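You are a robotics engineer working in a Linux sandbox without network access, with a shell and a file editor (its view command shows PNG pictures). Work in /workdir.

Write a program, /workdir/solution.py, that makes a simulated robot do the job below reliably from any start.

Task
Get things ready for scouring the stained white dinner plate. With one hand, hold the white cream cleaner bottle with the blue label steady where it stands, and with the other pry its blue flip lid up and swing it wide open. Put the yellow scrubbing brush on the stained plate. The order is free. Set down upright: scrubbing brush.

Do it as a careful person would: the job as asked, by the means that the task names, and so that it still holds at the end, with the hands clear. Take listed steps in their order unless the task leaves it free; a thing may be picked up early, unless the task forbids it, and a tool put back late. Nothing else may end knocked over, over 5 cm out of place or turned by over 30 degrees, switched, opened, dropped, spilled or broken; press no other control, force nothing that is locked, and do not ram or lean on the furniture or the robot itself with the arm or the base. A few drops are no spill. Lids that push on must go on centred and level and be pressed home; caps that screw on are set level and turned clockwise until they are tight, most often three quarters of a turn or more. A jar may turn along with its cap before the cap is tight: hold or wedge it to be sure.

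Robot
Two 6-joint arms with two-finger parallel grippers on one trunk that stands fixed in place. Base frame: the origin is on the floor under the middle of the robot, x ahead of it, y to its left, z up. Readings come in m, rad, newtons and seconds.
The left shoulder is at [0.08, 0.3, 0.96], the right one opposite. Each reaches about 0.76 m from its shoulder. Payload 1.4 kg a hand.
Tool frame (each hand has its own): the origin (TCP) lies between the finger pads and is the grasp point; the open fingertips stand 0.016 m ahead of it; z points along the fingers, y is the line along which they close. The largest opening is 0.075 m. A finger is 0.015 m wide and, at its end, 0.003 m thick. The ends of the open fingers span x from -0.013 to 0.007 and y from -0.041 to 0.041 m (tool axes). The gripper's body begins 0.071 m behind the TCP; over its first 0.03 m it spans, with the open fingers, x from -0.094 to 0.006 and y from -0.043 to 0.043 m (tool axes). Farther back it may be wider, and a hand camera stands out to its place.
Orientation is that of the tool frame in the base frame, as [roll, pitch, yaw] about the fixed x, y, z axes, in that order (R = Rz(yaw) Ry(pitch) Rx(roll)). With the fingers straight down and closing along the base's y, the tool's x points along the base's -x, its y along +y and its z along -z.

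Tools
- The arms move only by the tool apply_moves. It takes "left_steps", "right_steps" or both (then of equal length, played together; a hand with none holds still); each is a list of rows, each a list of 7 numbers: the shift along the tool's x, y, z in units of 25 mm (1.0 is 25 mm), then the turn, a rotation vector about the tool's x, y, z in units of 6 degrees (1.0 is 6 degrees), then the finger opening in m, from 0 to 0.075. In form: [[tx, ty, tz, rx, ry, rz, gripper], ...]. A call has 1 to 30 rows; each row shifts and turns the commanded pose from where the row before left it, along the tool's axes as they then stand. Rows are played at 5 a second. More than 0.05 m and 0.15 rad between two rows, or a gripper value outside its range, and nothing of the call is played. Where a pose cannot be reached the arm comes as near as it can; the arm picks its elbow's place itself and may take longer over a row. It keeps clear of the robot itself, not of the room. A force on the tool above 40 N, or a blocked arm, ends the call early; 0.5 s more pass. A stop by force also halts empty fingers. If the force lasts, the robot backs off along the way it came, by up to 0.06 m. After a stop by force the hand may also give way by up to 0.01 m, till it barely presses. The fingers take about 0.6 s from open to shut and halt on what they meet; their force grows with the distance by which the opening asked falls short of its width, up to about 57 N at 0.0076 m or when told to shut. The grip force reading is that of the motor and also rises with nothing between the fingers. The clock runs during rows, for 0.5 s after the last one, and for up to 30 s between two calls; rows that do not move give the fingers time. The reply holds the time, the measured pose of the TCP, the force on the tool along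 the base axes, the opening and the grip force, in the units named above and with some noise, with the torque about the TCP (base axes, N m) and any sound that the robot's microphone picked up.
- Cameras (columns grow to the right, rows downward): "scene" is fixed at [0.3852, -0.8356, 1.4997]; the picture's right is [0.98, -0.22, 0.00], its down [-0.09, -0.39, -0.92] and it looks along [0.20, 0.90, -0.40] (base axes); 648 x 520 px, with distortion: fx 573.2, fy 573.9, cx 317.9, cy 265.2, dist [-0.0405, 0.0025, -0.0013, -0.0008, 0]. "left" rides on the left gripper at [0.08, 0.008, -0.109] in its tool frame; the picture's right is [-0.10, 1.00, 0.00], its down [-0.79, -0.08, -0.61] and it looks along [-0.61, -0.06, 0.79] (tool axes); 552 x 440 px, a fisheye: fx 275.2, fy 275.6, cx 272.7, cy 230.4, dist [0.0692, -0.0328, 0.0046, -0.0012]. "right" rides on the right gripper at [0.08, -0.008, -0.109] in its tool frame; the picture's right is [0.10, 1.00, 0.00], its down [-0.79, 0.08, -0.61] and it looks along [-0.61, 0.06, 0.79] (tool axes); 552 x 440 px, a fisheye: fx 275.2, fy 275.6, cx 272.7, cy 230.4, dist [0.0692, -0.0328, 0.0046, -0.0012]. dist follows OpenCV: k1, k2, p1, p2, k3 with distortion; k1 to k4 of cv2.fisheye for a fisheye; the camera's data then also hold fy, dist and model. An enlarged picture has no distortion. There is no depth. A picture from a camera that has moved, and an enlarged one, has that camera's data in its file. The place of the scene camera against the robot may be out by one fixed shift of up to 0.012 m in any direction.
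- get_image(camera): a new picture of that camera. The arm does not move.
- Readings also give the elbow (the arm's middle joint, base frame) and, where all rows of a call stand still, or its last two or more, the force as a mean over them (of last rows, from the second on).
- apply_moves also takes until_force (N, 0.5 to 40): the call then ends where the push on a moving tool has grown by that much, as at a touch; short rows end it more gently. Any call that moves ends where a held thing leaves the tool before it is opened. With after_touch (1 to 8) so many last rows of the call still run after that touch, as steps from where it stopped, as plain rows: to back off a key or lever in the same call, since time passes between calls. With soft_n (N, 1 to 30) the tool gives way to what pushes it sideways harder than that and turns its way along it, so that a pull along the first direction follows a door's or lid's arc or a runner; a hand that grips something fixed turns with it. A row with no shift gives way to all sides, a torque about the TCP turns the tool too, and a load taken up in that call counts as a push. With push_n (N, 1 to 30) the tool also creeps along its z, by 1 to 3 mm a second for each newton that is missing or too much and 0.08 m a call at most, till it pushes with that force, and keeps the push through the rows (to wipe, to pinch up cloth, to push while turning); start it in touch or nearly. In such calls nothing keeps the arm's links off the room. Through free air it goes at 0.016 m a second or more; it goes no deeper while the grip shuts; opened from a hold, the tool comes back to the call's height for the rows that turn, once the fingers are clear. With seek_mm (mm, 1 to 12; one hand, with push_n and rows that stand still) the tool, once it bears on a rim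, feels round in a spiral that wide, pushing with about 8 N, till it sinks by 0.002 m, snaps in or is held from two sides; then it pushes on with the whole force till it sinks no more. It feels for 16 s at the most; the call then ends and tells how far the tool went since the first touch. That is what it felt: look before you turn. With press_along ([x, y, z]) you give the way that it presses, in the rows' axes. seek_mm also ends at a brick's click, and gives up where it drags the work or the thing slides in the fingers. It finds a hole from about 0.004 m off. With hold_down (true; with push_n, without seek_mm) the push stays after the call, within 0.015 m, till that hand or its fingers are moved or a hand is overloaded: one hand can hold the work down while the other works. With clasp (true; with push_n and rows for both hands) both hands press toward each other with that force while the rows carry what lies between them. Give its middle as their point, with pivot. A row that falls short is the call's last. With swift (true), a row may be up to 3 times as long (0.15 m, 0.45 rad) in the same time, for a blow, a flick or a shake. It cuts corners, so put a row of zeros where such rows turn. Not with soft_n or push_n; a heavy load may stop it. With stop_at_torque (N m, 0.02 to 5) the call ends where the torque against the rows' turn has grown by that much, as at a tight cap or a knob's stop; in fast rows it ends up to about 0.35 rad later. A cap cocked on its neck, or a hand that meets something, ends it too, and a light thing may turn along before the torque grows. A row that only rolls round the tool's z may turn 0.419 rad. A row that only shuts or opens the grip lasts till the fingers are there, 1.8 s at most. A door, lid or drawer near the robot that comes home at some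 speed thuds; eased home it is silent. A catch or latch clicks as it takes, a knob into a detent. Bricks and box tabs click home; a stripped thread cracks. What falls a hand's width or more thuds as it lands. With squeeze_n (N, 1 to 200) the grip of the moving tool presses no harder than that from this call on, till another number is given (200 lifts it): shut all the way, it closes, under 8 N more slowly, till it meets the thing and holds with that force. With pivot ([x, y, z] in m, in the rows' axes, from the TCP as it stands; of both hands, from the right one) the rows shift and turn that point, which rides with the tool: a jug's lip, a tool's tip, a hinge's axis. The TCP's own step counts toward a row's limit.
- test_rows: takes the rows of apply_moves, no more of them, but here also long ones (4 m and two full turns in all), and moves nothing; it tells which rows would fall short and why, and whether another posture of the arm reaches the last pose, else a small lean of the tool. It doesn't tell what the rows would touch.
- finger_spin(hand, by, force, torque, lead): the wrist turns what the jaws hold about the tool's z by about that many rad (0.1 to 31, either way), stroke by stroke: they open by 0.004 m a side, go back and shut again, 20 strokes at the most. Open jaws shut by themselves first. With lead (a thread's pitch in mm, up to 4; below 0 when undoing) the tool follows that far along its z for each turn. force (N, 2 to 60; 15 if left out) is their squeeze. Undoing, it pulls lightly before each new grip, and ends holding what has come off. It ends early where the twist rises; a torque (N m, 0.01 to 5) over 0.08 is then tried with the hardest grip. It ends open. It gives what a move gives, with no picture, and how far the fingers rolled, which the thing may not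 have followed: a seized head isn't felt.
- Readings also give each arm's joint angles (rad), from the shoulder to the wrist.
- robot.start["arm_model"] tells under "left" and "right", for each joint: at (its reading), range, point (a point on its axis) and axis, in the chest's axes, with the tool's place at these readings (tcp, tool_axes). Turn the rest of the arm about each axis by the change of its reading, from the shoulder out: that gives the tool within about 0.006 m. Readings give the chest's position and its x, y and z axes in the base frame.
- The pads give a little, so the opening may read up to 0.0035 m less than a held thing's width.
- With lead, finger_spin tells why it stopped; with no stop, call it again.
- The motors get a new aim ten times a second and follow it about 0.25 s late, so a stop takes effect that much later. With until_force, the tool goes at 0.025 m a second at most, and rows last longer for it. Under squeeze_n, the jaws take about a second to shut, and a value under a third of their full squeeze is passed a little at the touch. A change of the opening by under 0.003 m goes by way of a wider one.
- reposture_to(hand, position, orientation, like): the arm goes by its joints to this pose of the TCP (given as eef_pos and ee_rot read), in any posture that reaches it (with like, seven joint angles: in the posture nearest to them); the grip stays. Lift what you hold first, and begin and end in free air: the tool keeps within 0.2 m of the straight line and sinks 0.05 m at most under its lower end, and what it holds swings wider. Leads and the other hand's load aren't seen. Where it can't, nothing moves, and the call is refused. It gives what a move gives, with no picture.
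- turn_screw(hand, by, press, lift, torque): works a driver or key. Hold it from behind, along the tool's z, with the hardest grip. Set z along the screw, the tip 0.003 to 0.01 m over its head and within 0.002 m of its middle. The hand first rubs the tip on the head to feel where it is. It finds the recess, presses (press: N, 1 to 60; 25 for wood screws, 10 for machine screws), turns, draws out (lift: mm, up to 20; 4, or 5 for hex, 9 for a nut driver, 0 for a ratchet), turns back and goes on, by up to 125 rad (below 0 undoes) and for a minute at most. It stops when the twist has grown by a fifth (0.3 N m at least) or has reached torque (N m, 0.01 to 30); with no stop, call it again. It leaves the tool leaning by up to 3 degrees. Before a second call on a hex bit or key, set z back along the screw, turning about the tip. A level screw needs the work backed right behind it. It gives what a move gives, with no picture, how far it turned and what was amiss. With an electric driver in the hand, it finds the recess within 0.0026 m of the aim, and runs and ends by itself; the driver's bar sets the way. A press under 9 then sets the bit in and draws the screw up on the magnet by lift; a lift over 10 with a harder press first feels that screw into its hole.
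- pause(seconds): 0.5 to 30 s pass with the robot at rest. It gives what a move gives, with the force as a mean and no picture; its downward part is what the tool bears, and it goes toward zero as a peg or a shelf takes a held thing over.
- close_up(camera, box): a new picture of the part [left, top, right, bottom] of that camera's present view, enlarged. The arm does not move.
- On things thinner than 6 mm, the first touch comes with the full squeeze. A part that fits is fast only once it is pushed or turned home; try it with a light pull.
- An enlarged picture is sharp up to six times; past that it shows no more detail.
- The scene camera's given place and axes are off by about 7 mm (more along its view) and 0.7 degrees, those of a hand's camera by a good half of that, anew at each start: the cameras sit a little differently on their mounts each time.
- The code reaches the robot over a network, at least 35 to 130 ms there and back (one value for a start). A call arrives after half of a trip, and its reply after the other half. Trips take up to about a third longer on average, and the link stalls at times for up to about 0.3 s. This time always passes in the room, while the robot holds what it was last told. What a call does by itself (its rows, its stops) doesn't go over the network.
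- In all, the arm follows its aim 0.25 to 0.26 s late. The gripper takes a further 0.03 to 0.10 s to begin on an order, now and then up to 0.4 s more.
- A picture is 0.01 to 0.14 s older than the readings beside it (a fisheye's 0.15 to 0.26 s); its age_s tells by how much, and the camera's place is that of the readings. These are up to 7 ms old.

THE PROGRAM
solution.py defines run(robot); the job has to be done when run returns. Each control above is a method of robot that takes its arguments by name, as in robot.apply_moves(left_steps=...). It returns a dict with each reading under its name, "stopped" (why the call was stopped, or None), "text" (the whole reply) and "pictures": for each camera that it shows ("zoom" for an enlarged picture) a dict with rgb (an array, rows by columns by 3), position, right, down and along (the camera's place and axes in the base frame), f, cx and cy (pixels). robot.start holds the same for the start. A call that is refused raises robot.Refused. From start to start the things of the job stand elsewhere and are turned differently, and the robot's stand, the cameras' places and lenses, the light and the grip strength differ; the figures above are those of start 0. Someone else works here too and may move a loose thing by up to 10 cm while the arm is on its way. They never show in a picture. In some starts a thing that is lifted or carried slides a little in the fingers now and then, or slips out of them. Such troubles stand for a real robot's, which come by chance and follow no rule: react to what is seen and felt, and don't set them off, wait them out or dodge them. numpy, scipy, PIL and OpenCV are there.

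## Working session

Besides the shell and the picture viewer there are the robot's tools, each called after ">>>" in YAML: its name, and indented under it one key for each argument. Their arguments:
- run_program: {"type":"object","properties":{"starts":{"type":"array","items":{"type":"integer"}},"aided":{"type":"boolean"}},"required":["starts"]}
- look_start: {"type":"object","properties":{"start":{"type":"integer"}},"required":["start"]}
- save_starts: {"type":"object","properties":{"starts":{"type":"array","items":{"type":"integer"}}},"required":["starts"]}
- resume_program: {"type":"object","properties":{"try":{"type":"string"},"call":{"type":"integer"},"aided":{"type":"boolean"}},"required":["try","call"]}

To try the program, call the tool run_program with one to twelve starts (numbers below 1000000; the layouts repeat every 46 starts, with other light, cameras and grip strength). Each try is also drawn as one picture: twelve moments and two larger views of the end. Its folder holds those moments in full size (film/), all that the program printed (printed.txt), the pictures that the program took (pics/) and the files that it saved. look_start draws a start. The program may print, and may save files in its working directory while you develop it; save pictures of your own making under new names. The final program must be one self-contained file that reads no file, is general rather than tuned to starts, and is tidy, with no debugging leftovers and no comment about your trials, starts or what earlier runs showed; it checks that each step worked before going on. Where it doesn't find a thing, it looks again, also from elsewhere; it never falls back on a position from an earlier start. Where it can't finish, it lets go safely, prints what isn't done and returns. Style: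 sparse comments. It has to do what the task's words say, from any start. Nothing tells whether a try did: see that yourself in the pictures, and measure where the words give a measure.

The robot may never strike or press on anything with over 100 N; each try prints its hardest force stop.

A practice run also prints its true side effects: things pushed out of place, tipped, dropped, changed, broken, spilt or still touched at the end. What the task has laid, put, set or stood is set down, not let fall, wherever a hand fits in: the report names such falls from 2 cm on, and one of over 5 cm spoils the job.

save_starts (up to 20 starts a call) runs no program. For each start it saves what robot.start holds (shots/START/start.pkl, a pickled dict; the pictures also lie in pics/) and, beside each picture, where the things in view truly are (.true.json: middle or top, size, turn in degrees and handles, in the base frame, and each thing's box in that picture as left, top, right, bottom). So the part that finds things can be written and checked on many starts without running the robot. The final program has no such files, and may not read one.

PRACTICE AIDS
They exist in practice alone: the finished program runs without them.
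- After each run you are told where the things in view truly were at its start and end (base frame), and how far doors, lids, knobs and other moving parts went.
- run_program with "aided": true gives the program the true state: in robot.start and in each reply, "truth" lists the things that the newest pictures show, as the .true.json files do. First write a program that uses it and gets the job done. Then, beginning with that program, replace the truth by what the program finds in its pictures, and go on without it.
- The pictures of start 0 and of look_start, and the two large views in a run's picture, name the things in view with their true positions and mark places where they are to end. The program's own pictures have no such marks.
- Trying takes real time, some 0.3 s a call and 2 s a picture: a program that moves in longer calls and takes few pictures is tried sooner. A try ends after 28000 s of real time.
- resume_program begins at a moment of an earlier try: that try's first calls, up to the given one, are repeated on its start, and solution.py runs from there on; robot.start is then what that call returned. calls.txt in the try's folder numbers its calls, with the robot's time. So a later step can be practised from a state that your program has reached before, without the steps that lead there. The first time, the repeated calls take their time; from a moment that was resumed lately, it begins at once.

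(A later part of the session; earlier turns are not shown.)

```bash
cd /workdir && sed -n 420,800p solution.py
```

```text
        prior = np.r_[guesses[0][:5], x[5:]]
        match, x = fit(view, tone, thing, prior, spread[:len(x)], [0.008, 0.006, 0.004, 0.003, 0.002, 0.001], x)
        for overlap, _ in search(view, tone, thing, [x], 0):
            best = max(best, (np.sqrt(match * max(overlap, 0)), x), key=lambda item: item[0])
    return best


def locate_lid(view, x, angles):
    """Fits the cap at each of the lid's angles; those near x's own are preferred."""
    fits = [locate(view, CAP, [np.r_[x[:6], angle]], 0.012, [0.008] * 3 + [1.5, 1.5, 2, 2 if angle > 8 else 0.2])
            for angle in angles]
    return max(fits, key=lambda item: item[0] - 0.002 * min(abs(item[1][6] - x[6]), 35))


FINGERTIPS = np.array([[0.0045, -0.0392, 0.015], [0.0045, 0.0392, 0.015]])


def mount_error(view):
    """The shift of a hand's camera that puts the open fingertips where they are seen; all in the tool frame."""
    grey, across, known = view.rgb.mean(2), [], []
    for tip in FINGERTIPS:
        r = int(0.014 * view.scale(tip))
        left, top = np.maximum(view.project(tip).astype(int) - r, 0)
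        patch = grey[top:top + 2 * r, left:left + 2 * r]
        _, labels = cv2.connectedComponents((patch < 0.55 * np.percentile(patch[:r // 2], 25)).astype(np.uint8))
        v, u = np.nonzero(labels == np.bincount(labels[-1], minlength=2)[1:].argmax() + 1)
        if len(v) < 100 or v.min() == 0:
            return None
        ray = view.ray(np.array([left + u[v < v.min() + r / 12].mean(), top + v.min()]))
        across.append(np.eye(3) - np.outer(ray, ray))
        known.append(across[-1] @ (tip - view.pos))
    error, residual = np.linalg.lstsq(np.vstack(across), np.hstack(known), rcond=None)[:2]
    return error if residual[0] < 0.002 ** 2 and norm(error) < 0.025 else None


# ---------------------------------------------------------------- arms and plans

UPPER, FORE, WRIST, BEND = 0.264, 0.2521, 0.074, 13.8
TCP = np.array([0.0435, 0, 0.1666])
LOWEST, HIGHEST = np.array([-147, -88, 0, -88, -88, -118]), np.array([147, 118, 175, 88, 88, 118])
OPEN, STANDOFF, LIFT = 0.075, 0.09, 0.058
PRY_HEIGHTS = 0.0025, 0.0045, 0.001, 0.006


def tool(heading, tilt):
    """Fingers toward the heading, tilted down, closing level."""
    return spin(Z, heading) @ spin(Y, 90 + np.asarray(tilt))


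def trunk(side):
    return np.array([0.06, 0.3 * side, 0.96])


def posture(side, T):
    """Joint angles (degrees) for tool poses, and how much reach (m) the arm has to spare there."""
    x, y, z = (T[..., :3, k] for k in range(3))
    w = apply(T, -TCP)[..., 0, :] - trunk(side)
    out = unit(w * [1, 1, 0])
    pitch = (np.arctan2((z * out).sum(-1), z[..., 2]) + 1) % (2 * np.pi) - 1
    r, h = (w * out).sum(-1) - 0.02 - WRIST * np.sin(pitch), w[..., 2] - WRIST * np.cos(pitch)
    elbow = np.arccos(np.clip((r * r + h * h - UPPER ** 2 - FORE ** 2) / (2 * UPPER * FORE), -1, 1))
    lean = np.arctan2(r, h) - np.arctan2(FORE * np.sin(elbow), UPPER + FORE * np.cos(elbow))
    axis = out * np.cos(pitch)[..., None] - Z * np.sin(pitch)[..., None]
    swivel = np.arcsin(np.clip((z * np.cross(Z, out)).sum(-1), -1, 1))
    roll = np.arctan2(-(y * axis).sum(-1), (x * axis).sum(-1))
    q = np.stack([np.arctan2(w[..., 1], w[..., 0]), lean, elbow, pitch - lean - elbow, swivel, roll], -1)
    return np.degrees(q) + [0, 0, BEND, -BEND, 0, 0], UPPER + FORE - np.hypot(r, h)


def links(side, q):
    """Frames of the forearm, the wrist and the tool."""
    q = np.moveaxis(q, -1, 0)
    shoulder = shift(trunk(side)) @ spin(Z, q[0]) @ shift(0.02 * X) @ spin(Y, q[1])
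    forearm = shoulder @ shift(UPPER * Z) @ spin(Y, q[2] - BEND)
    wrist = forearm @ shift(FORE * Z) @ spin(Y, q[3] + BEND) @ shift(WRIST * Z)
    return forearm, wrist, wrist @ spin(X, -q[4]) @ spin(Z, q[5]) @ shift(TCP)


FOREARM = np.array([[0, 0, z, 0.045] for z in np.linspace(0, FORE, 5)])
MOTORS = np.array([[0, 0, 0, 0.038], [-0.07, 0, 0, 0.04]])
PALM = np.array([[x, y, -0.086, 0.019] for x in (-0.077, -0.044, -0.011) for y in (-0.03, 0, 0.03)]
                + [[-0.0435, 0, -0.125, 0.033], [0.02, 0, -0.115, 0.014]]
                + [[0.05, 0, -0.115, 0.012], [0.08, 0, -0.109, 0.022]])
SIGHTLINE = np.linspace([0.07, 0, -0.095, 0], [0.015, 0, -0.02, 0], 8)
FINGER = [(0.009, 0.006, 1), (-0.012, 0.008, 2), (-0.036, 0.012, 3), (-0.06, 0.015, 4)]


def limbs(side, q, opening=None):
    """Balls that fill an arm; without an opening, the fingers are left out."""
    fingers = [[0.005 - r - 0.8 * (0.009 - z) * k / max(n - 1, 1), s * (opening / 2 + r), z, r]
               for z, r, n in FINGER for k in range(n) for s in (-1, 1) if opening is not None]
    shapes = FOREARM, MOTORS, np.vstack([PALM] + fingers)
    return np.concatenate([carried(T, balls) for T, balls in zip(links(side, q), shapes)], -2)


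def gap(balls, others):
    flat = balls.reshape(-1, 4)
    nearest = (cdist(flat[:, :3], others[:, :3]) - others[:, 3]).min(1) - flat[:, 3]
    return nearest.reshape(balls.shape[:-1]).min(-1)


def headroom(balls):
    return (balls[..., 2] - balls[..., 3]).min(-1) - COUNTER


def unease(room, wanted):
    """No cost with the wanted room to spare, 1 with a third of it, and steeply more below."""
    return (np.maximum(1 - room / wanted, 0) * 1.5) ** 2 + 2000 * np.maximum(0.004 - room, 0)


def strain(side, T, opening, obstacles, target=None):
    """Cost of tool poses. The fingers alone may touch the target."""
    q, reach = posture(side, T)
    slack = np.minimum(reach, 0.002 * np.minimum(q - LOWEST, HIGHEST - q).min(-1))
    cost, near = unease(slack, 0.03), slack > -0.01
    cost = np.where(near, cost, cost + 100)
    if near.any():
        body = limbs(side, q[near], opening)
        cost[near] += unease(headroom(body), 0.025)
        cost[near] += unease(gap(body, obstacles), 0.035)
        if target is not None:
            cost[near] += unease(gap(body[:, :len(FOREARM) + len(MOTORS) + len(PALM)], target), 0.015)
    return cost


def grid(*values):
    return np.array(list(product(*values)), float).T


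def route(side, start, goal, opening, obstacles):
    """Tool poses along the cheapest of many two-leg paths of the joints."""
    a, b = posture(side, np.stack([start, goal]))[0]
    detours = np.random.default_rng(0).normal(size=(150, 6)) * [15, 20, 20, 20, 10, 0] * np.c_[np.linspace(0, 1.5, 150)]
    via, t = ((a + b) / 2 + detours)[:, None], np.c_[np.linspace(0, 1, 11)[1:]]
    q = np.concatenate([a + (via - a) * t, via + (b - via) * t], 1)
    body, poses = limbs(side, q, opening), links(side, q)[2]
    cost = unease(gap(body, obstacles), 0.08) + unease(headroom(body), 0.05)
    cost += unease(0.002 * np.minimum(q - LOWEST - [0, 0, BEND, 0, 0, 0], HIGHEST - q).min(-1), 0.02)
    cost += unease(poses[..., 0, 3] - 0.15, 0.05) + unease(1.45 - body[..., 2].max(-1), 0.05)
    return poses[np.argmin(cost.mean(1) + 0.003 * norm(detours, axis=1))]


def reachable(side, T):
    """The pose drawn in till the elbow stays bent, since a straight arm reads its own friction as a great force."""
    return shift(max(0.0065 - posture(side, T)[1], 0) * unit(trunk(side) - T[:3, 3])) @ T


def difference(a, b):
    """Shift and turn (degrees) from pose a to pose b, in a's axes."""
    d = inv(a) @ b
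    return d[:3, 3], np.degrees(Rotation.from_matrix(d[:3, :3]).as_rotvec())


def between(a, b, share):
    """The pose that lies this share of the way from a to b."""
    T = shift(a[:3, 3] + share * (b - a)[..., :3, 3])
    turn = Rotation.from_matrix(a[:3, :3].T @ b[..., :3, :3]).as_rotvec()
    T[..., :3, :3] = a[:3, :3] @ Rotation.from_rotvec(share * turn).as_matrix()
    return T


def backed(T, distance, rise=0.0):
    """The pose drawn back along the fingers, but never downward."""
    return shift(rise * Z - distance * unit(np.minimum(T[..., :3, 2], [1, 1, 0]))) @ T


Grips = namedtuple("Grips", "poses costs opening")  # tool poses in the brush's frame
Carry = namedtuple("Carry", "cost side grip opening spot", defaults=[None] * 4)


def astride():
    """Over the handle of a standing brush."""
    tilts = 16, 20, 25, 30, 37, 45, 55, 68
    end, roll, tilt, offset = grid((0, 180), range(-36, 37, 12), tilts, (0, 0.016, 0.032))
    poses = shift(BRUSH.bar) @ spin(Z, end) @ along(-X, offset) @ spin(X, roll) @ shift(-0.004 * Z) @ tool(0, tilt)
    return Grips(poses, 20 * offset + abs(tilt - 37) / 60 + (roll / 20) ** 2, 0.06)


def looped(brush, point, leans, opening):
    """With one finger in the loop of a fallen brush; the finger's flare must pass the handle's legs."""
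    way, (skew, lean, roll) = np.sign(brush[6]), grid(range(-63, 64, 9), leans, (-90, 90))
    poses = shift(np.multiply(point, [1, way, 1])) @ spin(X, way * lean) @ tool(skew - 90 * way, 0) @ spin(Z, roll)
    costs = (skew / 45) ** 2 + ((lean - 5) / 20) ** 2 + 100 * (way * poses[:, 1, 0] > 0.5)
    return Grips(poses @ shift(-0.008 * Z), costs, opening)


def pick_costs(side, brush, grips, obstacles):
    picks = BRUSH.pose(brush) @ grips.poses
    cost = grips.costs + strain(side, picks, grips.opening, obstacles[side], BRUSH.solid(brush))
    return cost + 0.5 * strain(side, backed(picks, STANDOFF, 0.02), grips.opening, obstacles[side])


def plan_carry(brush, grips, spots, extra, obstacles):
    """The best hand, grip and spot to set the brush on."""
    goals, plans = np.stack([BRUSH.pose(spot) for spot in spots]), [Carry(np.inf)]
    for side in (1, -1):
        cost = pick_costs(side, brush, grips, obstacles)
        for k in np.flatnonzero(cost < min(20, cost.min() + 8)):
            grip = grips.poses[k]
            pick, drops = BRUSH.pose(brush) @ grip, goals @ grip
            way = shift(LIFT * Z) @ np.stack([between(pick, drops, share) for share in (0.15, 0.35, 0.6, 0.8, 1)])
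            swept = carried(way @ inv(grip), BRUSH.balls)
            total = unease(np.minimum(gap(swept, obstacles[side]), headroom(swept)), 0.025)
            total = (total + 0.5 * strain(side, way, 0.03, obstacles[side])).max(0)
            total += cost[k] + extra + 0.5 * strain(side, drops, 0.03, obstacles[side])
            plans.append(Carry(total.min(), side, grip, grips.opening, spots[total.argmin()]))
    return min(plans, key=lambda plan: plan.cost)


def plate_spots(plate, swings):
    """Spots on the plate, the brush's length toward the nearer arm, and their costs."""
    outward = unit(min((plate[:2] - trunk(side)[:2] for side in (1, -1)), key=norm))
    swing, end, short = grid(swings, (0, 180), np.linspace(0, 0.05, 6))
    spots = [[*(plate[:2] - distance * outward), COUNTER + 0.011, 0, 0, azimuth(outward) + turn, 0]
             for distance, turn in zip(short, swing + end)]
    return np.array(spots), (short / 0.02) ** 2 + abs(swing) / 100


def counter_spots(brush, origin, turns, roll, obstacles):
    """Spots near the brush or where it first stood, within easy reach but off the counter's edge, and their costs."""
    places = [brush[:2]] + [origin[:2]] * int(norm((origin - brush)[:2]) > 0.05)
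    offsets = [(0, 0), (0, -0.07), (0, 0.07)] + [(0.02, -0.08), (0.02, 0.08), (0, -0.13), (0, 0.13)] * bool(roll)
    spots = np.array([[np.clip(0.55, x - 0.06, x + 0.02) - back, y + aside, COUNTER, 0, 0, brush[5] + turn, roll]
                      for (x, y), (back, aside), turn in product(places, offsets, turns)])
    room = gap(np.stack([BRUSH.solid(spot) for spot in spots]), np.vstack(list(obstacles.values())))
    return spots, 3 + 10 * norm((spots - brush)[:, :2], axis=1) + unease(room, 0.05)


def plan_placing(brush, plate, origin, obstacles):
    """The carry to the plate or, where no grip suits both ends, to a spot that turns the brush for it."""
    grips = astride()
    direct = plan_carry(brush, grips, *plate_spots(plate, range(-30, 31, 10)), obstacles)
    if direct.cost < 6:
        return direct
    spots, costs = counter_spots(brush, origin, (-90, -60, -30, 30, 60, 90), 0, obstacles)
    costs += [plan_carry(spot, grips, *plate_spots(plate, [0]), obstacles).cost for spot in spots]
    return min(direct, plan_carry(brush, grips, spots, costs, obstacles), key=lambda plan: plan.cost)


def plan_righting(brush, origin, obstacles):
    """Stands a fallen brush up by its handle or, where that cannot be had, first shifts it by its block."""
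    handle, block = looped(brush, BRUSH.bar, (0, 10, 20), 0.04), looped(brush, BRUSH.block, (-30, -15, 0, 15), 0.066)
    direct = plan_carry(brush, handle, *counter_spots(brush, origin, range(0, 360, 20), 0, obstacles), obstacles)
    if direct.cost < 9:
        return direct
    spots, costs = counter_spots(brush, origin, range(0, 360, 30), np.sign(brush[6]) * BRUSH.fallen, obstacles)
    costs += [3 + 2 * min(pick_costs(side, spot, handle, obstacles).min() for side in (1, -1)) for spot in spots]
    return min(direct, plan_carry(brush, block, spots, costs, obstacles), key=lambda plan: plan.cost)


def pinches(angle, heading, tilt, height=0.0025):
    """Tool poses, in the bottle's frame, that take the lid by its sides; a shut one just above the seam."""
    if angle < 15:
        return CAP.swing(angle) @ shift(height * Z) @ tool(heading, tilt) @ shift([-0.0055, 0, -0.004])
    return shift(apply(CAP.swing(angle), 0.005 * Z)[0] + 0.002 * Z) @ tool(heading, tilt) @ shift(-0.002 * Z)


def plan_stroke(side, bottle, obstacles, holder):
    """Gives (cost, heading and tilt in the bottle's frame, the degrees to swing)."""
    obstacles = np.vstack([obstacles, holder + [0, 0, 0, 0.008]])
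    facing, skew, tilt = grid((90, -90), range(-40, 41, 8), range(-30, 61, 6))
    start, plans = pinches(bottle[6], facing + skew, tilt), []
    cost = (skew / 25) ** 2 + strain(side, frame(bottle) @ start, 0.06, obstacles, BOTTLE.solid(bottle))
    cost += 0.3 * strain(side, backed(frame(bottle) @ start, STANDOFF, 0.02), 0.06, obstacles)
    sightline = carried(frame(bottle) @ start, SIGHTLINE)
    cost += unease(np.maximum(gap(sightline, holder) + 0.02, 0.004), 0.04) * (4 if bottle[6] < 15 else 1)
    worst = 0
    for turn in (12, 24, 36):
        ends = frame(bottle) @ CAP.swing(turn) @ start
        worst = np.maximum(worst, strain(side, ends, 0.04, obstacles, BOTTLE.solid(bottle)))
        middle = tilt + np.sign(facing) * turn / 2
        total = cost + worst + ((middle - 10) / 40) ** 2 + (36 / turn - 1) * (2 if bottle[6] < 15 else 1)
        k = total.argmin()
        plans.append((total[k], facing[k] + skew[k], tilt[k], turn))
    return min(plans)


def bottle_grips():
    """Tool poses in the bottle's frame and their costs: across its flat body or, from any side, round its shoulder."""
    end, skew, tilt, height, depth = grid((0, 180), range(-21, 22, 7), (4, 12, 20), (-0.11, -0.09), (0.002, 0.016))
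    body = along(Z, height) @ tool(end + skew, tilt) @ along(-Z, depth)
    costs = (skew / 12) ** 2 + 30 * depth * (1 + abs(skew) / 4) + abs(tilt - 12) / 40
    heading, tilt, depth = grid(range(0, 360, 12), (-26, -18, -10), (0.002, 0.008))
    shoulder = shift(-0.03 * Z) @ tool(heading, tilt) @ along(-Z, depth)
    return np.vstack([body, shoulder]), np.r_[costs, 4 + 60 * depth]


GRIPS, GRIP_COSTS = bottle_grips()


def grip_costs(side, bottle, obstacles):
    holds = frame(bottle) @ GRIPS
    cost = GRIP_COSTS + strain(side, holds, 0.06, obstacles, BOTTLE.solid(bottle))
    cost += 0.5 * unease(posture(side, holds @ shift(0.01 * Z))[1], 0.005) * (GRIPS[:, 2, 3] > -0.06)
    return cost + 0.5 * strain(side, backed(holds, STANDOFF, 0.02), OPEN, obstacles)


def plan_hold(bottle, obstacles):
    """Gives (cost, side, grip) of the hold that leaves the other hand the most room at the lid."""
    best = 30, None, None
    for side in (1, -1):
        cost = grip_costs(side, bottle, obstacles)
        for k in np.argsort(cost)[:40]:
            total, holder = cost[k], limbs(side, posture(side, frame(bottle) @ GRIPS[k])[0], 0.05)
            for angle, weight in ((0, 1), (112, 0.5), (60, 0.5)):
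                if total < best[0]:
                    total += weight * plan_stroke(-side, np.r_[bottle[:6], angle], obstacles, holder)[0]
            if total < best[0]:
                best = total, side, GRIPS[k]
    return best


def nearest_reachable(bottle, obstacles, to_beat):
    """The place nearest to the bottle's own where both hands can work on it with ease, if it is worth the move."""
    far = max((1, -1), key=lambda side: norm(bottle[:3] - trunk(side)))
    best = to_beat, None
    for distance in (0.02, 0.035, 0.05, 0.07, 0.1, 0.14):
        x = np.r_[bottle[:2] + distance * unit((trunk(far) - bottle[:3])[:2]), bottle[2:]]
        penalty = 4 + 150 * distance
        if penalty < best[0]:
            cost, side, _ = plan_hold(x, obstacles)
            best = (cost + penalty, x) if side and cost + penalty < best[0] else best
    return best[1]


# ---------------------------------------------------------------- the robot

class Trouble(Exception):
    """A step did not work."""


class Camera:
    def __init__(self, robot, name):
        self.robot, self.name, self.lens, self.error = robot, name, None, np.zeros(3)

    def view(self, pose, points=None, margin=0.0):
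        """The whole picture, or an enlarged one round the points. The pose is that of what carries the camera."""
        error = pose[:3, :3] @ self.error
        if points is None or self.lens is None:
            view = View(self.robot.get_image(camera=self.name)["pictures"][self.name], error)
            self.lens = view.moved(inv(pose))
            if points is None:
                return view
        box = self.lens.moved(pose).box(points, margin)
        return View(self.robot.close_up(camera=self.name, box=box)["pictures"]["zoom"], error)


class Arm:
    def __init__(self, robot, side):
        self.robot, self.side, self.name = robot, side, "left" if side > 0 else "right"
        self.camera = Camera(robot, self.name)
        self.rest = shift([0.27, 0.3 * side, 1.15]) @ tool(-25 * side, 48)
        self.aside = shift([0.22, 0.52 * side, 1.28]) @ tool(60 * side, -15)
        self.read(robot.start)
        self.aim, self.bias = self.pose, np.eye(4)  # the commanded pose is bias @ aim
        self.jaw, self.wide, self.exit = OPEN, OPEN, None

    def read(self, reply):
        self.pose = shift(reply[self.name + "_eef_pos"])
        self.pose[:3, :3] = Rotation.from_euler("xyz", reply[self.name + "_ee_rot"]).as_matrix()
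        self.opening = reply[self.name + "_opening"]

    def view(self, points=None, margin=0.0):
        return self.camera.view(self.pose, points, margin)

    def solid(self):
        return limbs(self.side, posture(self.side, self.pose)[0], self.opening)

    def play(self, rows, **options):
        for k in range(0, len(rows), 30):
            reply = self.robot.apply_moves(**{self.name + "_steps": rows[k:k + 30]}, **options)
            self.read(reply)
            if reply["stopped"] or any("out of reach" in key for key in reply):
                self.aim, self.bias = self.pose, np.eye(4)
                if reply["stopped"]:
                    raise Trouble(f"the {self.name} hand was stopped: {reply['stopped']}")
                return

    def move(self, *poses, step=0.012, turn=4.0):
        rows = []
        for goal in (reachable(self.side, T) for T in poses):
```

```bash
cd /workdir && sed -n 800,1183p solution.py
```

```text
        for goal in (reachable(self.side, T) for T in poses):
            offset, rotation = difference(self.aim, goal)
            n = int(max(norm(offset) / step, norm(rotation) / turn)) + 1
            shifts = offset / n @ spin(rotation, np.arange(n) / n)[:, :3, :3]
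            rows += [[*(row / 0.025), *(rotation / n / 6), self.jaw] for row in shifts]
            self.aim = goal
        self.play(np.array(rows).tolist())

    def jaws(self, opening, squeeze=200):
        self.jaw, self.wide = opening, opening or self.wide
        self.play([[0, 0, 0, 0, 0, 0, opening]] * 3, squeeze_n=squeeze)

    def settle(self, goal):
        """Goes there, shakes off the joints' friction and makes up for the rest; gives how far off it stays."""
        for _ in range(3):
            goal = reachable(self.side, goal)
            q = posture(self.side, goal)[0]
            sway = np.outer([1, -0.9, 0.75, -0.6, 0.45, -0.3, 0.15, 0, 0], [0.8, 0.8, -1.1, 1.4, -1.8, 2.2])
            self.move(goal)
            self.move(*links(self.side, q + sway)[2], step=0.04, turn=8)
            command = self.bias @ self.aim
            stretch = (command - self.pose)[:3, 3]
            self.aim = shift(max(norm(stretch) - 0.022, 0) * unit(stretch)) @ self.pose
            self.bias = command @ inv(self.aim)
            offset, rotation = difference(self.pose, goal)
            if norm(offset) < 0.002 and norm(rotation) < 1.5:
                break
        return norm(offset)

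    def route(self, goal, obstacles):
        return route(self.side, self.aim, reachable(self.side, goal), self.opening, obstacles)

    def travel(self, *poses):
        """Moves fast and comes to rest, since a picture is older than its readings."""
        self.move(*poses, poses[-1], poses[-1], step=0.035, turn=8)

    def carry(self, *poses):
        """Goes from pose to pose, making up for how far the arm sags."""
        for pose in poses:
            self.move(shift(0.9 * (self.aim - self.pose)[2, 3] * Z) @ pose, step=0.02)

    def lower(self):
        """Goes down till what the hand holds bears on something."""
        for _ in range(14):
            before = self.pose[2, 3]
            self.move(shift(-0.01 * Z) @ self.aim, step=0.005)
            if before - self.pose[2, 3] < 0.005 and self.pose[2, 3] - self.aim[2, 3] > 0.012:
                break
        self.move(shift((self.pose[2, 3] - self.aim[2, 3] - 0.003) * Z) @ self.aim)

    def prepare(self):
        """Rises clear of the counter and checks its camera against its own fingertips."""
        x, y, z = self.pose[:3, 3]
        self.travel(shift([min(x, 0.27), y, max(z, 0.93)]) @ tool(0, 80), shift([0.26, y, max(z, 1.05)]) @ tool(0, 65),
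                    self.rest, shift([0.27, 0.38 * self.side, 1.25]) @ tool(15 * self.side, 10))
        for pose in (self.aside, self.aside @ spin(Y, -20), self.aside @ spin(X, 25 * self.side)):
            self.travel(pose)
            error = mount_error(self.view(apply(self.pose, FINGERTIPS), 0.028).moved(inv(self.pose)))
            if error is not None:
                self.camera.error = error
                break
        self.travel(self.rest)


class Job:
    def __init__(self, robot):
        self.arms = {side: Arm(robot, side) for side in (1, -1)}
        self.scene = Camera(robot, "scene")
        self.known, self.glimpses, self.holder, self.home, self.origin = {}, {}, None, None, None
        self.set_down, self.lid_touched, self.failed_pries, self.alarms = False, False, 0, 0

    def obstacles(self, side=None, but=None):
        things = [thing.solid(x) for thing, x in self.known.items() if thing is not but]
        return np.vstack(things + ([self.arms[-side].solid()] if side else []))

    # ------------------------------------------------------------ looking

    def lookouts(self):
        """The fixed camera, the hands' cameras, then all again with the arms elsewhere."""
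        yield self.scene, np.eye(4)
        for arm in self.arms.values():
            yield arm.camera, arm.pose
        for arm in self.arms.values():
            arm.exit = 0.0, 0.0
            arm.travel(arm.aside)
            yield self.scene, np.eye(4)
            for heading in (0, -50):
                arm.travel(arm.rest, shift(arm.rest[:3, 3]) @ tool(heading * arm.side, 58))
                yield arm.camera, arm.pose
            self.withdraw(arm)

    def look(self, thing, camera, pose):
        """The quality and the parameters of the thing's best fit from one lookout."""
        fixed, best = camera is self.scene, (0.0, None)
        lean = 1 if fixed and thing is not BRUSH else 4
        spread = [0.1, 0.1, 0.012 if fixed else 0.03, lean, lean, 10, 0.2]
        last = [self.known[thing]] if thing in self.known else []
        for x in last + candidates(camera.view(pose), thing):
            x = np.r_[x[:6], (last or [x])[0][6:]]
            view = camera.view(pose, thing.corners(x), 0.06)
            for y, doubt in thing.stances(x):
                quality, y = locate(view, thing, turned(y, thing.yaws), 0.04, spread)
                doubt += 0.01 * max(norm(y[3:5]) - 10, 0) + 5 * max(abs(y[2] - x[2]) - 2.5 * spread[2], 0)
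                best = max(best, (quality * thing.whole(view, y) - doubt, y), key=lambda item: item[0])
                if best[0] > 0.8:
                    break
            if best[0] > thing.sure:
                break
        quality, x = best
        if quality > thing.likely and thing is PLATE and fixed:
            camera.error[2] += COUNTER - x[2]
        if quality > thing.likely and thing is BOTTLE and self.lid_touched:
            x[6] = locate_lid(camera.view(pose, x[:3] + 0.01 * Z, 0.07), x, [x[6], *LID_ANGLES])[1][6]
        return best

    def find(self, thing):
        quality, x = self.glimpses.pop(thing, (0.0, None))
        for n, lookout in enumerate(self.lookouts()):
            quality, x = max((quality, x), self.look(thing, *lookout), key=lambda item: item[0])
            if quality > (thing.sure if n < 2 else thing.likely):
                break
        for arm in self.arms.values():
            self.withdraw(arm)
        if quality <= thing.likely:
            raise Trouble(f"the {thing.name} is not to be seen")
        if thing is BRUSH and norm(x[3:5]) > 6:  # one end is on the plate
            self.known[thing] = np.r_[x[:2], COUNTER + 0.008, x[3:]]
        else:
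            self.known[thing] = np.r_[standing(thing, x, x[5])[:6], x[6:]]

    def drift(self, thing):
        """How far the fixed camera sees a thing moved since it was found."""
        x = self.known[thing]
        arms = np.vstack([arm.solid() for arm in self.arms.values()])
        view = self.scene.view(np.eye(4), thing.corners(x), 0.11).hide(arms, x[:3])
        guesses = turned(x, x[5] + np.array([0, -20, 20]))
        quality, now = locate(view, thing, guesses, 0.11, [0.1, 0.1, 0.004, 1, 1, 10, 0.2])
        moved = (now - x)[:3] * [1, 1, 0]
        return moved * (quality > 0.72 and norm(moved) > 0.025)

    def expect(self, thing):
        """Breaks off if the thing has been moved; after a few such alarms, the hand's own sight decides."""
        if self.alarms < 3 and self.drift(thing).any():
            self.alarms += 1
            if thing is BOTTLE:
                self.home = None
            raise Trouble(f"the {thing.name} has been moved")

    def hand_view(self, arm, x, points, margin):
        view = arm.view(points, margin)
        return view if self.holder is None else view.hide(carried(frame(x), self.holder) + [0, 0, 0, 0.004], x[:3])

    def sight(self, arm, thing, x, radius):
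        """The thing's parameters as this hand sees them."""
        view = self.hand_view(arm, x, thing.corners(x), radius + 0.01)
        spread = [radius / 2] * 3 + ([4, 4, 5, 0.2] if radius > 0.03 else [1.5, 1.5, 2, 0.2])
        guesses = [x] + [np.r_[x[:3] + d, x[3:]] for d in product((-radius / 4, radius / 4), repeat=3)]
        quality, seen = locate(view, thing, guesses, radius, spread)
        if quality < thing.least:
            raise Trouble(f"the {arm.name} hand does not see the {thing.name} where it was")
        return seen

    def sight_lid(self, arm, x, angles):
        view = self.hand_view(arm, x, CAP.corners(x), 0.022)
        quality, seen = locate_lid(view, x, angles)
        if quality < 0.7 and self.lid_touched:
            quality, seen = locate_lid(view, x, [*angles, *LID_ANGLES])
        if quality < 0.4:
            raise Trouble(f"the {arm.name} hand does not see the lid")
        self.known[BOTTLE][6] = seen[6]
        return seen

    # ------------------------------------------------------------ coming and going

    def approach(self, arm, thing, grip, loose=True):
        """Brings the open fingers to a grip, by sight; gives the thing's parameters as this hand sees them."""
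        x, arm.exit = self.known[thing], (0.0, 0.0)
        path = arm.route(backed(thing.pose(x) @ grip, STANDOFF, 0.02), self.obstacles(arm.side))
        for leg in (path[:13], path[13:]):
            arm.travel(*leg)
            if loose:
                self.expect(thing)
        x = self.sight(arm, thing, x, 0.05)
        for distance in (0.07, 0.035, 0):
            arm.exit = STANDOFF - distance, 0.02
            if arm.settle(backed(thing.pose(x) @ grip, distance)) > 0.014:
                raise Trouble(f"something is in the {arm.name} hand's way")
            if distance:
                x = self.sight(arm, thing, x, 0.015)
        return x

    def withdraw(self, arm):
        if arm.exit is not None:
            distance, rise = arm.exit
            arm.jaws(arm.wide)
            arm.move(backed(arm.aim, distance / 2), backed(arm.aim, distance, rise))
            arm.exit = 0.0, 0.0
            arm.travel(*arm.route(arm.rest, self.obstacles(arm.side)))
            arm.exit = None

    # ------------------------------------------------------------ the brush

    def brush_placed(self):
        brush = self.known[BRUSH]
        return norm(brush[:2] - self.known[PLATE][:2]) < 0.06 and norm(brush[3:5]) < 15 and BRUSH.upright(brush)

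    def place_brush(self):
        """One carry of the brush: onto the plate, or a step toward that."""
        brush, self.set_down = self.known[BRUSH], False
        if self.origin is None:
            self.origin = brush
        obstacles = {side: self.obstacles(side, BRUSH) for side in self.arms}
        if BRUSH.upright(brush):
            plan = plan_placing(brush, self.known[PLATE], self.origin, obstacles)
        else:
            plan = plan_righting(brush, self.origin, obstacles)
        if plan.cost > 40:
            raise Trouble("the brush or the plate is out of reach")
        arm = self.arms[plan.side]
        arm.jaws(plan.opening)
        try:
            seen = self.approach(arm, BRUSH, plan.grip)
        except Trouble:
            quality, x = self.look(BRUSH, arm.camera, arm.pose)
            self.glimpses[BRUSH] = min(quality, BRUSH.sure), x
            raise
        if BRUSH.upright(brush):
            arm.exit = 0.02, 0.07
        arm.jaws(0)
        if not 0.013 < arm.opening < plan.opening - 0.012:
            raise Trouble("the fingers missed the brush")
        try:
            self.carry_brush(arm, plan.grip, plan.spot, seen[2] - brush[2])
        finally:
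            if arm.opening > 0.012:
                arm.lower()
            held = arm.pose @ inv(plan.grip)
            self.known[BRUSH] = standing(BRUSH, apply(held, BRUSH.middle)[0], azimuth(held[:3, 0]))
        self.set_down = True

    def carry_brush(self, arm, grip, spot, height_error):
        """Brings the held brush over the spot and corrects by what the fixed camera sees."""
        start, drop = shift(LIFT * Z) @ arm.aim, BRUSH.pose(spot) @ grip
        end = BRUSH.pose(spot) @ inv(BRUSH.pose(self.known[BRUSH])) @ start
        end[:3, 3] = drop[:3, 3] + (height_error + COUNTER + LIFT - spot[2]) * Z
        arm.carry(start, *(between(start, end, share) for share in np.linspace(0, 1, 8)))
        arm.settle(end)
        drift = self.drift(PLATE) if spot[2] > COUNTER else np.zeros(3)
        x = np.r_[spot[:3] + (arm.pose - drop)[:3, 3], spot[3:]]
        view = self.scene.view(np.eye(4), BRUSH.corners(x), 0.06)
        quality, found = locate(view, BRUSH, [x], 0.05, [0.02, 0.02, 0.02, 5, 5, 6, 0.2])
        miss = spot[:3] + drift - (found if quality > 0.5 else x)[:3]
        arm.settle(shift(miss * [1, 1, 0]) @ arm.aim)

    # ------------------------------------------------------------ the bottle

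    def lid_open(self):
        return self.known[BOTTLE][6] > 120

    def grasp_bottle(self, arm, grip):
        arm.jaws(OPEN)
        seen = self.sight(arm, BOTTLE, self.approach(arm, BOTTLE, grip), 0.01)
        arm.settle(frame(seen) @ grip)
        if self.home is None:
            self.home = self.known[BOTTLE].copy()
        arm.jaws(0, 40)
        if not 0.03 < arm.opening < 0.072:
            raise Trouble("the fingers missed the bottle")
        return seen

    def slide_bottle(self, goal):
        bottle, obstacles = self.known[BOTTLE], self.obstacles(but=BOTTLE)
        side = min(self.arms, key=lambda side: norm(bottle[:3] - trunk(side)))
        cost = grip_costs(side, bottle, obstacles) + grip_costs(side, goal, obstacles)
        if cost.min() > 40:
            raise Trouble("the bottle is out of reach")
        arm = self.arms[side]
        seen = self.grasp_bottle(arm, GRIPS[cost.argmin()])
        end = frame(seen + goal - bottle) @ inv(frame(seen)) @ arm.pose
        for _ in range(4):
            arm.move(shift((arm.aim - arm.pose)[:3, 3] * [0.9, 0.9, 0]) @ end, step=0.005, turn=2)
        arm.move(shift((arm.pose - end)[:3, 3] * [1, 1, 0]) @ end)
        self.known[BOTTLE] = np.r_[goal[:6], bottle[6]]

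    def open_lid(self):
        bottle, obstacles = self.known[BOTTLE], self.obstacles(but=BOTTLE)
        cost, side, grip = plan_hold(bottle, obstacles)
        if side is None or (cost > 12 and self.home is None):
            goal = nearest_reachable(bottle, obstacles, cost if side else np.inf)
            if goal is not None:
                return self.slide_bottle(goal)
        if side is None:
            raise Trouble("the bottle is out of reach of one hand")
        holder, opener = self.arms[side], self.arms[-side]
        seen = self.grasp_bottle(holder, grip)
        holder.move(shift(-0.015 * Z) @ holder.aim)
        self.holder = carried(inv(frame(seen)), holder.solid())
        try:
            self.swing_lid(opener)
        finally:
            self.holder = None
            self.withdraw(opener)
            holder.move(shift(0.015 * Z) @ holder.aim)

    def swing_lid(self, arm):
        """Pinches the lid by its sides and turns it about its hinge, stroke by stroke, as far as the wrist allows."""
        def stroke(x):
            return plan_stroke(arm.side, x, self.obstacles(but=BOTTLE), carried(frame(x), self.holder))[1:]

        arm.jaws(0.06)
        x = self.approach(arm, BOTTLE, pinches(self.known[BOTTLE][6], *stroke(self.known[BOTTLE])[:2]), loose=False)
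        x, idle, lead = self.sight_lid(arm, x, LID_ANGLES if self.lid_touched else [0]), 0, 0.003
        while x[6] < 143 and idle < 4:
            heading, tilt, turn = stroke(x)
            height = PRY_HEIGHTS[self.failed_pries % len(PRY_HEIGHTS)]
            for _ in range(4):
                pinch = frame(x) @ pinches(x[6], heading, tilt, height)
                offset, rotation = difference(arm.pose, pinch)
                if norm(offset) < (0.0015 if x[6] < 15 else 0.003) and norm(rotation) < 4:
                    break
                arm.settle(pinch)
                x = self.sight_lid(arm, x, [x[6]])
            before, self.lid_touched = x[6], True
            arm.jaws(0, 200 if before < 15 else 10)
            turn = min(turn, 152 - before) if arm.opening > 0.028 else 0
            if turn:
                share = np.linspace(0, 1, 13)[1:]
                onward = (frame(x) @ CAP.swing(before + turn))[:3, 2]  # the lead takes up the arm's play
                arm.move(*(along(onward, lead * share) @ frame(x) @ CAP.swing(turn * share) @ inv(frame(x)) @ arm.aim))
            arm.jaws(0.06)
            x[6] = before + 0.95 * turn
            x = self.sight_lid(arm, x, before + np.linspace(0, turn + 8, 7) if turn else LID_ANGLES)
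            lead = min(lead + 0.005 * (before >= 15 and x[6] < before + turn / 2), 0.013)
            idle += x[6] < before + 5
            self.failed_pries += x[6] < 6

    # ------------------------------------------------------------ the whole

    def survey(self):
        for thing in (PLATE, BOTTLE, BRUSH):
            self.find(thing)

    def bottle_home(self):
        moved = np.zeros(7) if self.home is None else self.known[BOTTLE] - self.home
        return norm(moved[:2]) < 0.028 and abs(wrap(moved[5])) < 18

    def attempt(self, step):
        """Runs a step and brings both hands back; tells whether it met no trouble."""
        fine = True
        for action in [step] + [lambda arm=arm: self.withdraw(arm) for arm in self.arms.values()] * 2:
            try:
                action()
            except (Trouble, self.scene.robot.Refused, ValueError, cv2.error) as trouble:
                print(trouble)
                fine = False
        return fine

    def work(self):
        goals = ((lambda: self.brush_placed() and self.set_down, self.place_brush, 9),
                 (self.lid_open, self.open_lid, 5),
                 (self.bottle_home, lambda: self.slide_bottle(self.home), 2))
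        tries = [0] * len(goals)
        while self.attempt(self.survey) or self.attempt(self.survey):
            due = [k for k, (done, _, limit) in enumerate(goals) if tries[k] < limit and not done()]
            if not due:
                return True
            tries[due[0]] += 1
            self.attempt(goals[due[0]][1])
        return False


def run(robot):
    job = Job(robot)
    for arm in job.arms.values():
        job.attempt(arm.prepare)
    if not job.work():
        print("Not done: the things could not all be found, so the job is unfinished or unchecked.")
        return
    if not job.brush_placed():
        print("Not done: the brush does not stand on the plate.")
    if not job.lid_open():
        print("Not done: the bottle's lid is not wide open.")
    if not job.bottle_home():
        print("Not done: the bottle is not back in its place.")
```

View /workdir/runs/057_start311/film.png

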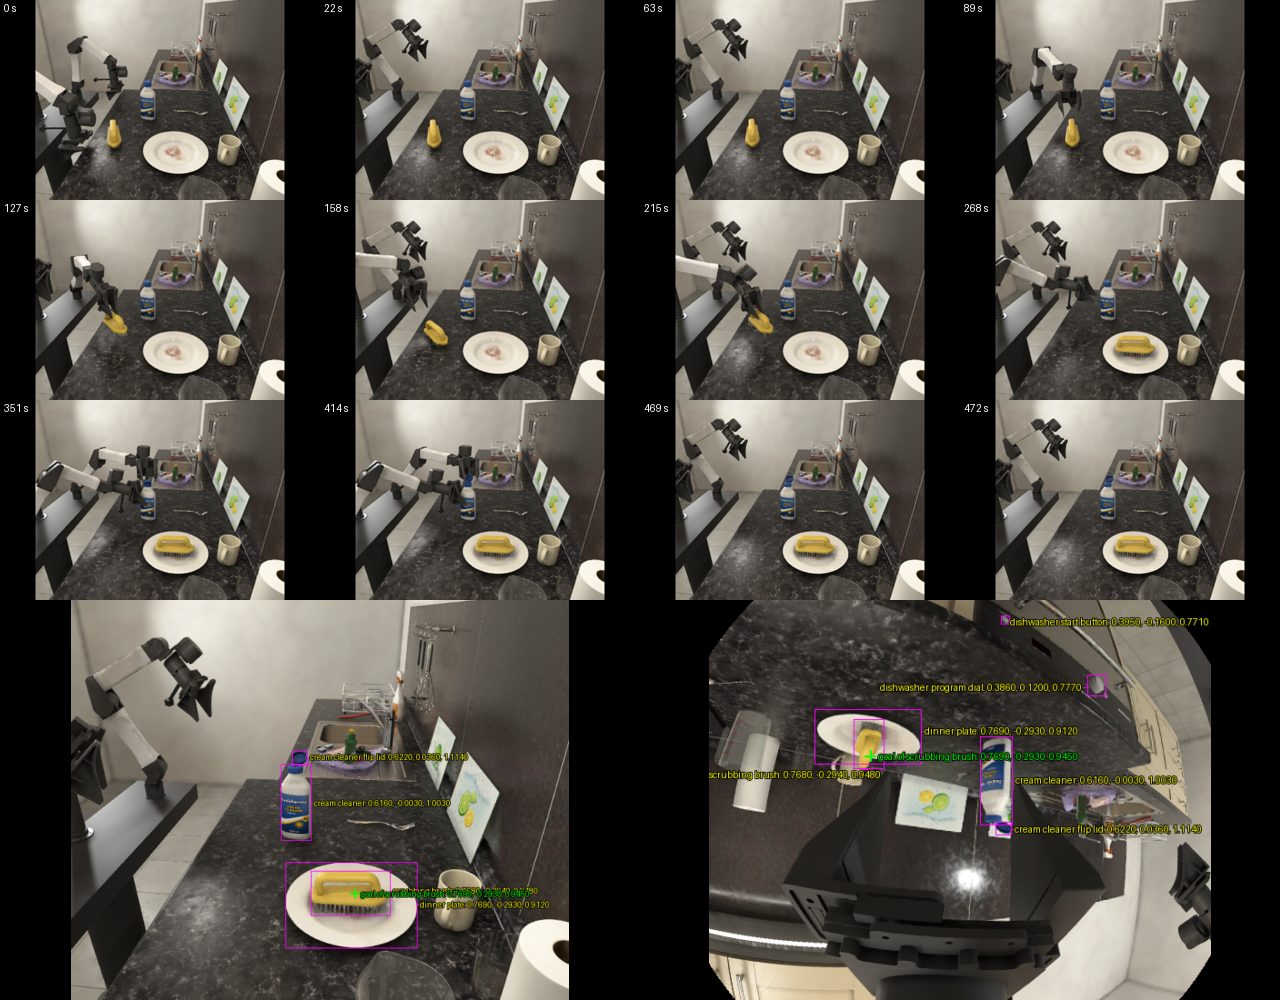

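View /workdir/runs/057_start357/film.png

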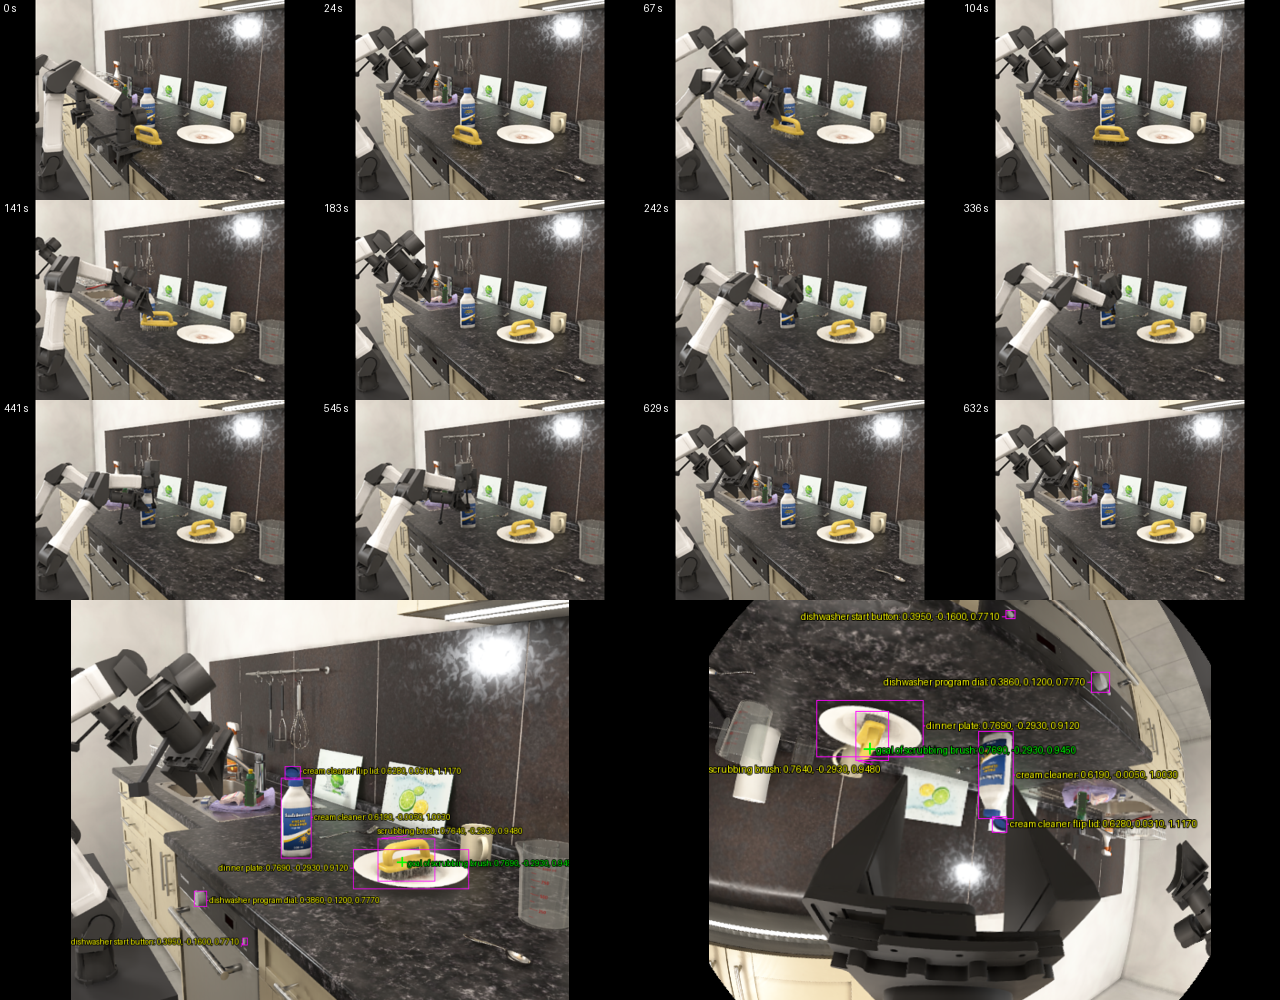

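```bash
cd /workdir && for s in 300 311 329 357; do echo == $s; cat runs/057_start$s/printed.txt; ls runs/057_start$s; done; head -20 runs/057_start357/calls.txt | cut -c1-200
```

```text
== 300
the right hand was stopped: stopped in row 2 (right hand): the held thing left the tool; the commanded pose is now the measured one
calls.txt
film
film.png
pics
printed.txt
solution.py
== 311
the left hand was stopped: stopped in row 1 (left hand): the held thing left the tool; the commanded pose is now the measured one
the right hand was stopped: stopped in row 1 (right hand): the held thing left the tool; the commanded pose is now the measured one
calls.txt
film
film.png
pics
printed.txt
solution.py
== 329
the left hand does not see the lid
calls.txt
film
film.png
pics
printed.txt
solution.py
== 357
calls.txt
film
film.png
pics
printed.txt
solution.py
1 4.4 s apply_moves
2 6.8 s apply_moves
3 7.0 s get_image
4 7.1 s close_up
5 10.7 s apply_moves
6 15.1 s apply_moves
7 17.6 s apply_moves
8 17.7 s get_image
9 17.8 s close_up
10 21.4 s apply_moves
11 21.6 s get_image
12 21.9 s close_up
13 22.1 s get_image
14 23.2 s close_up
15 23.6 s get_image
16 24.3 s close_up
17 32.7 s apply_moves
18 36.6 s apply_moves
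19 36.7 s close_up
20 39.2 s apply_moves
```

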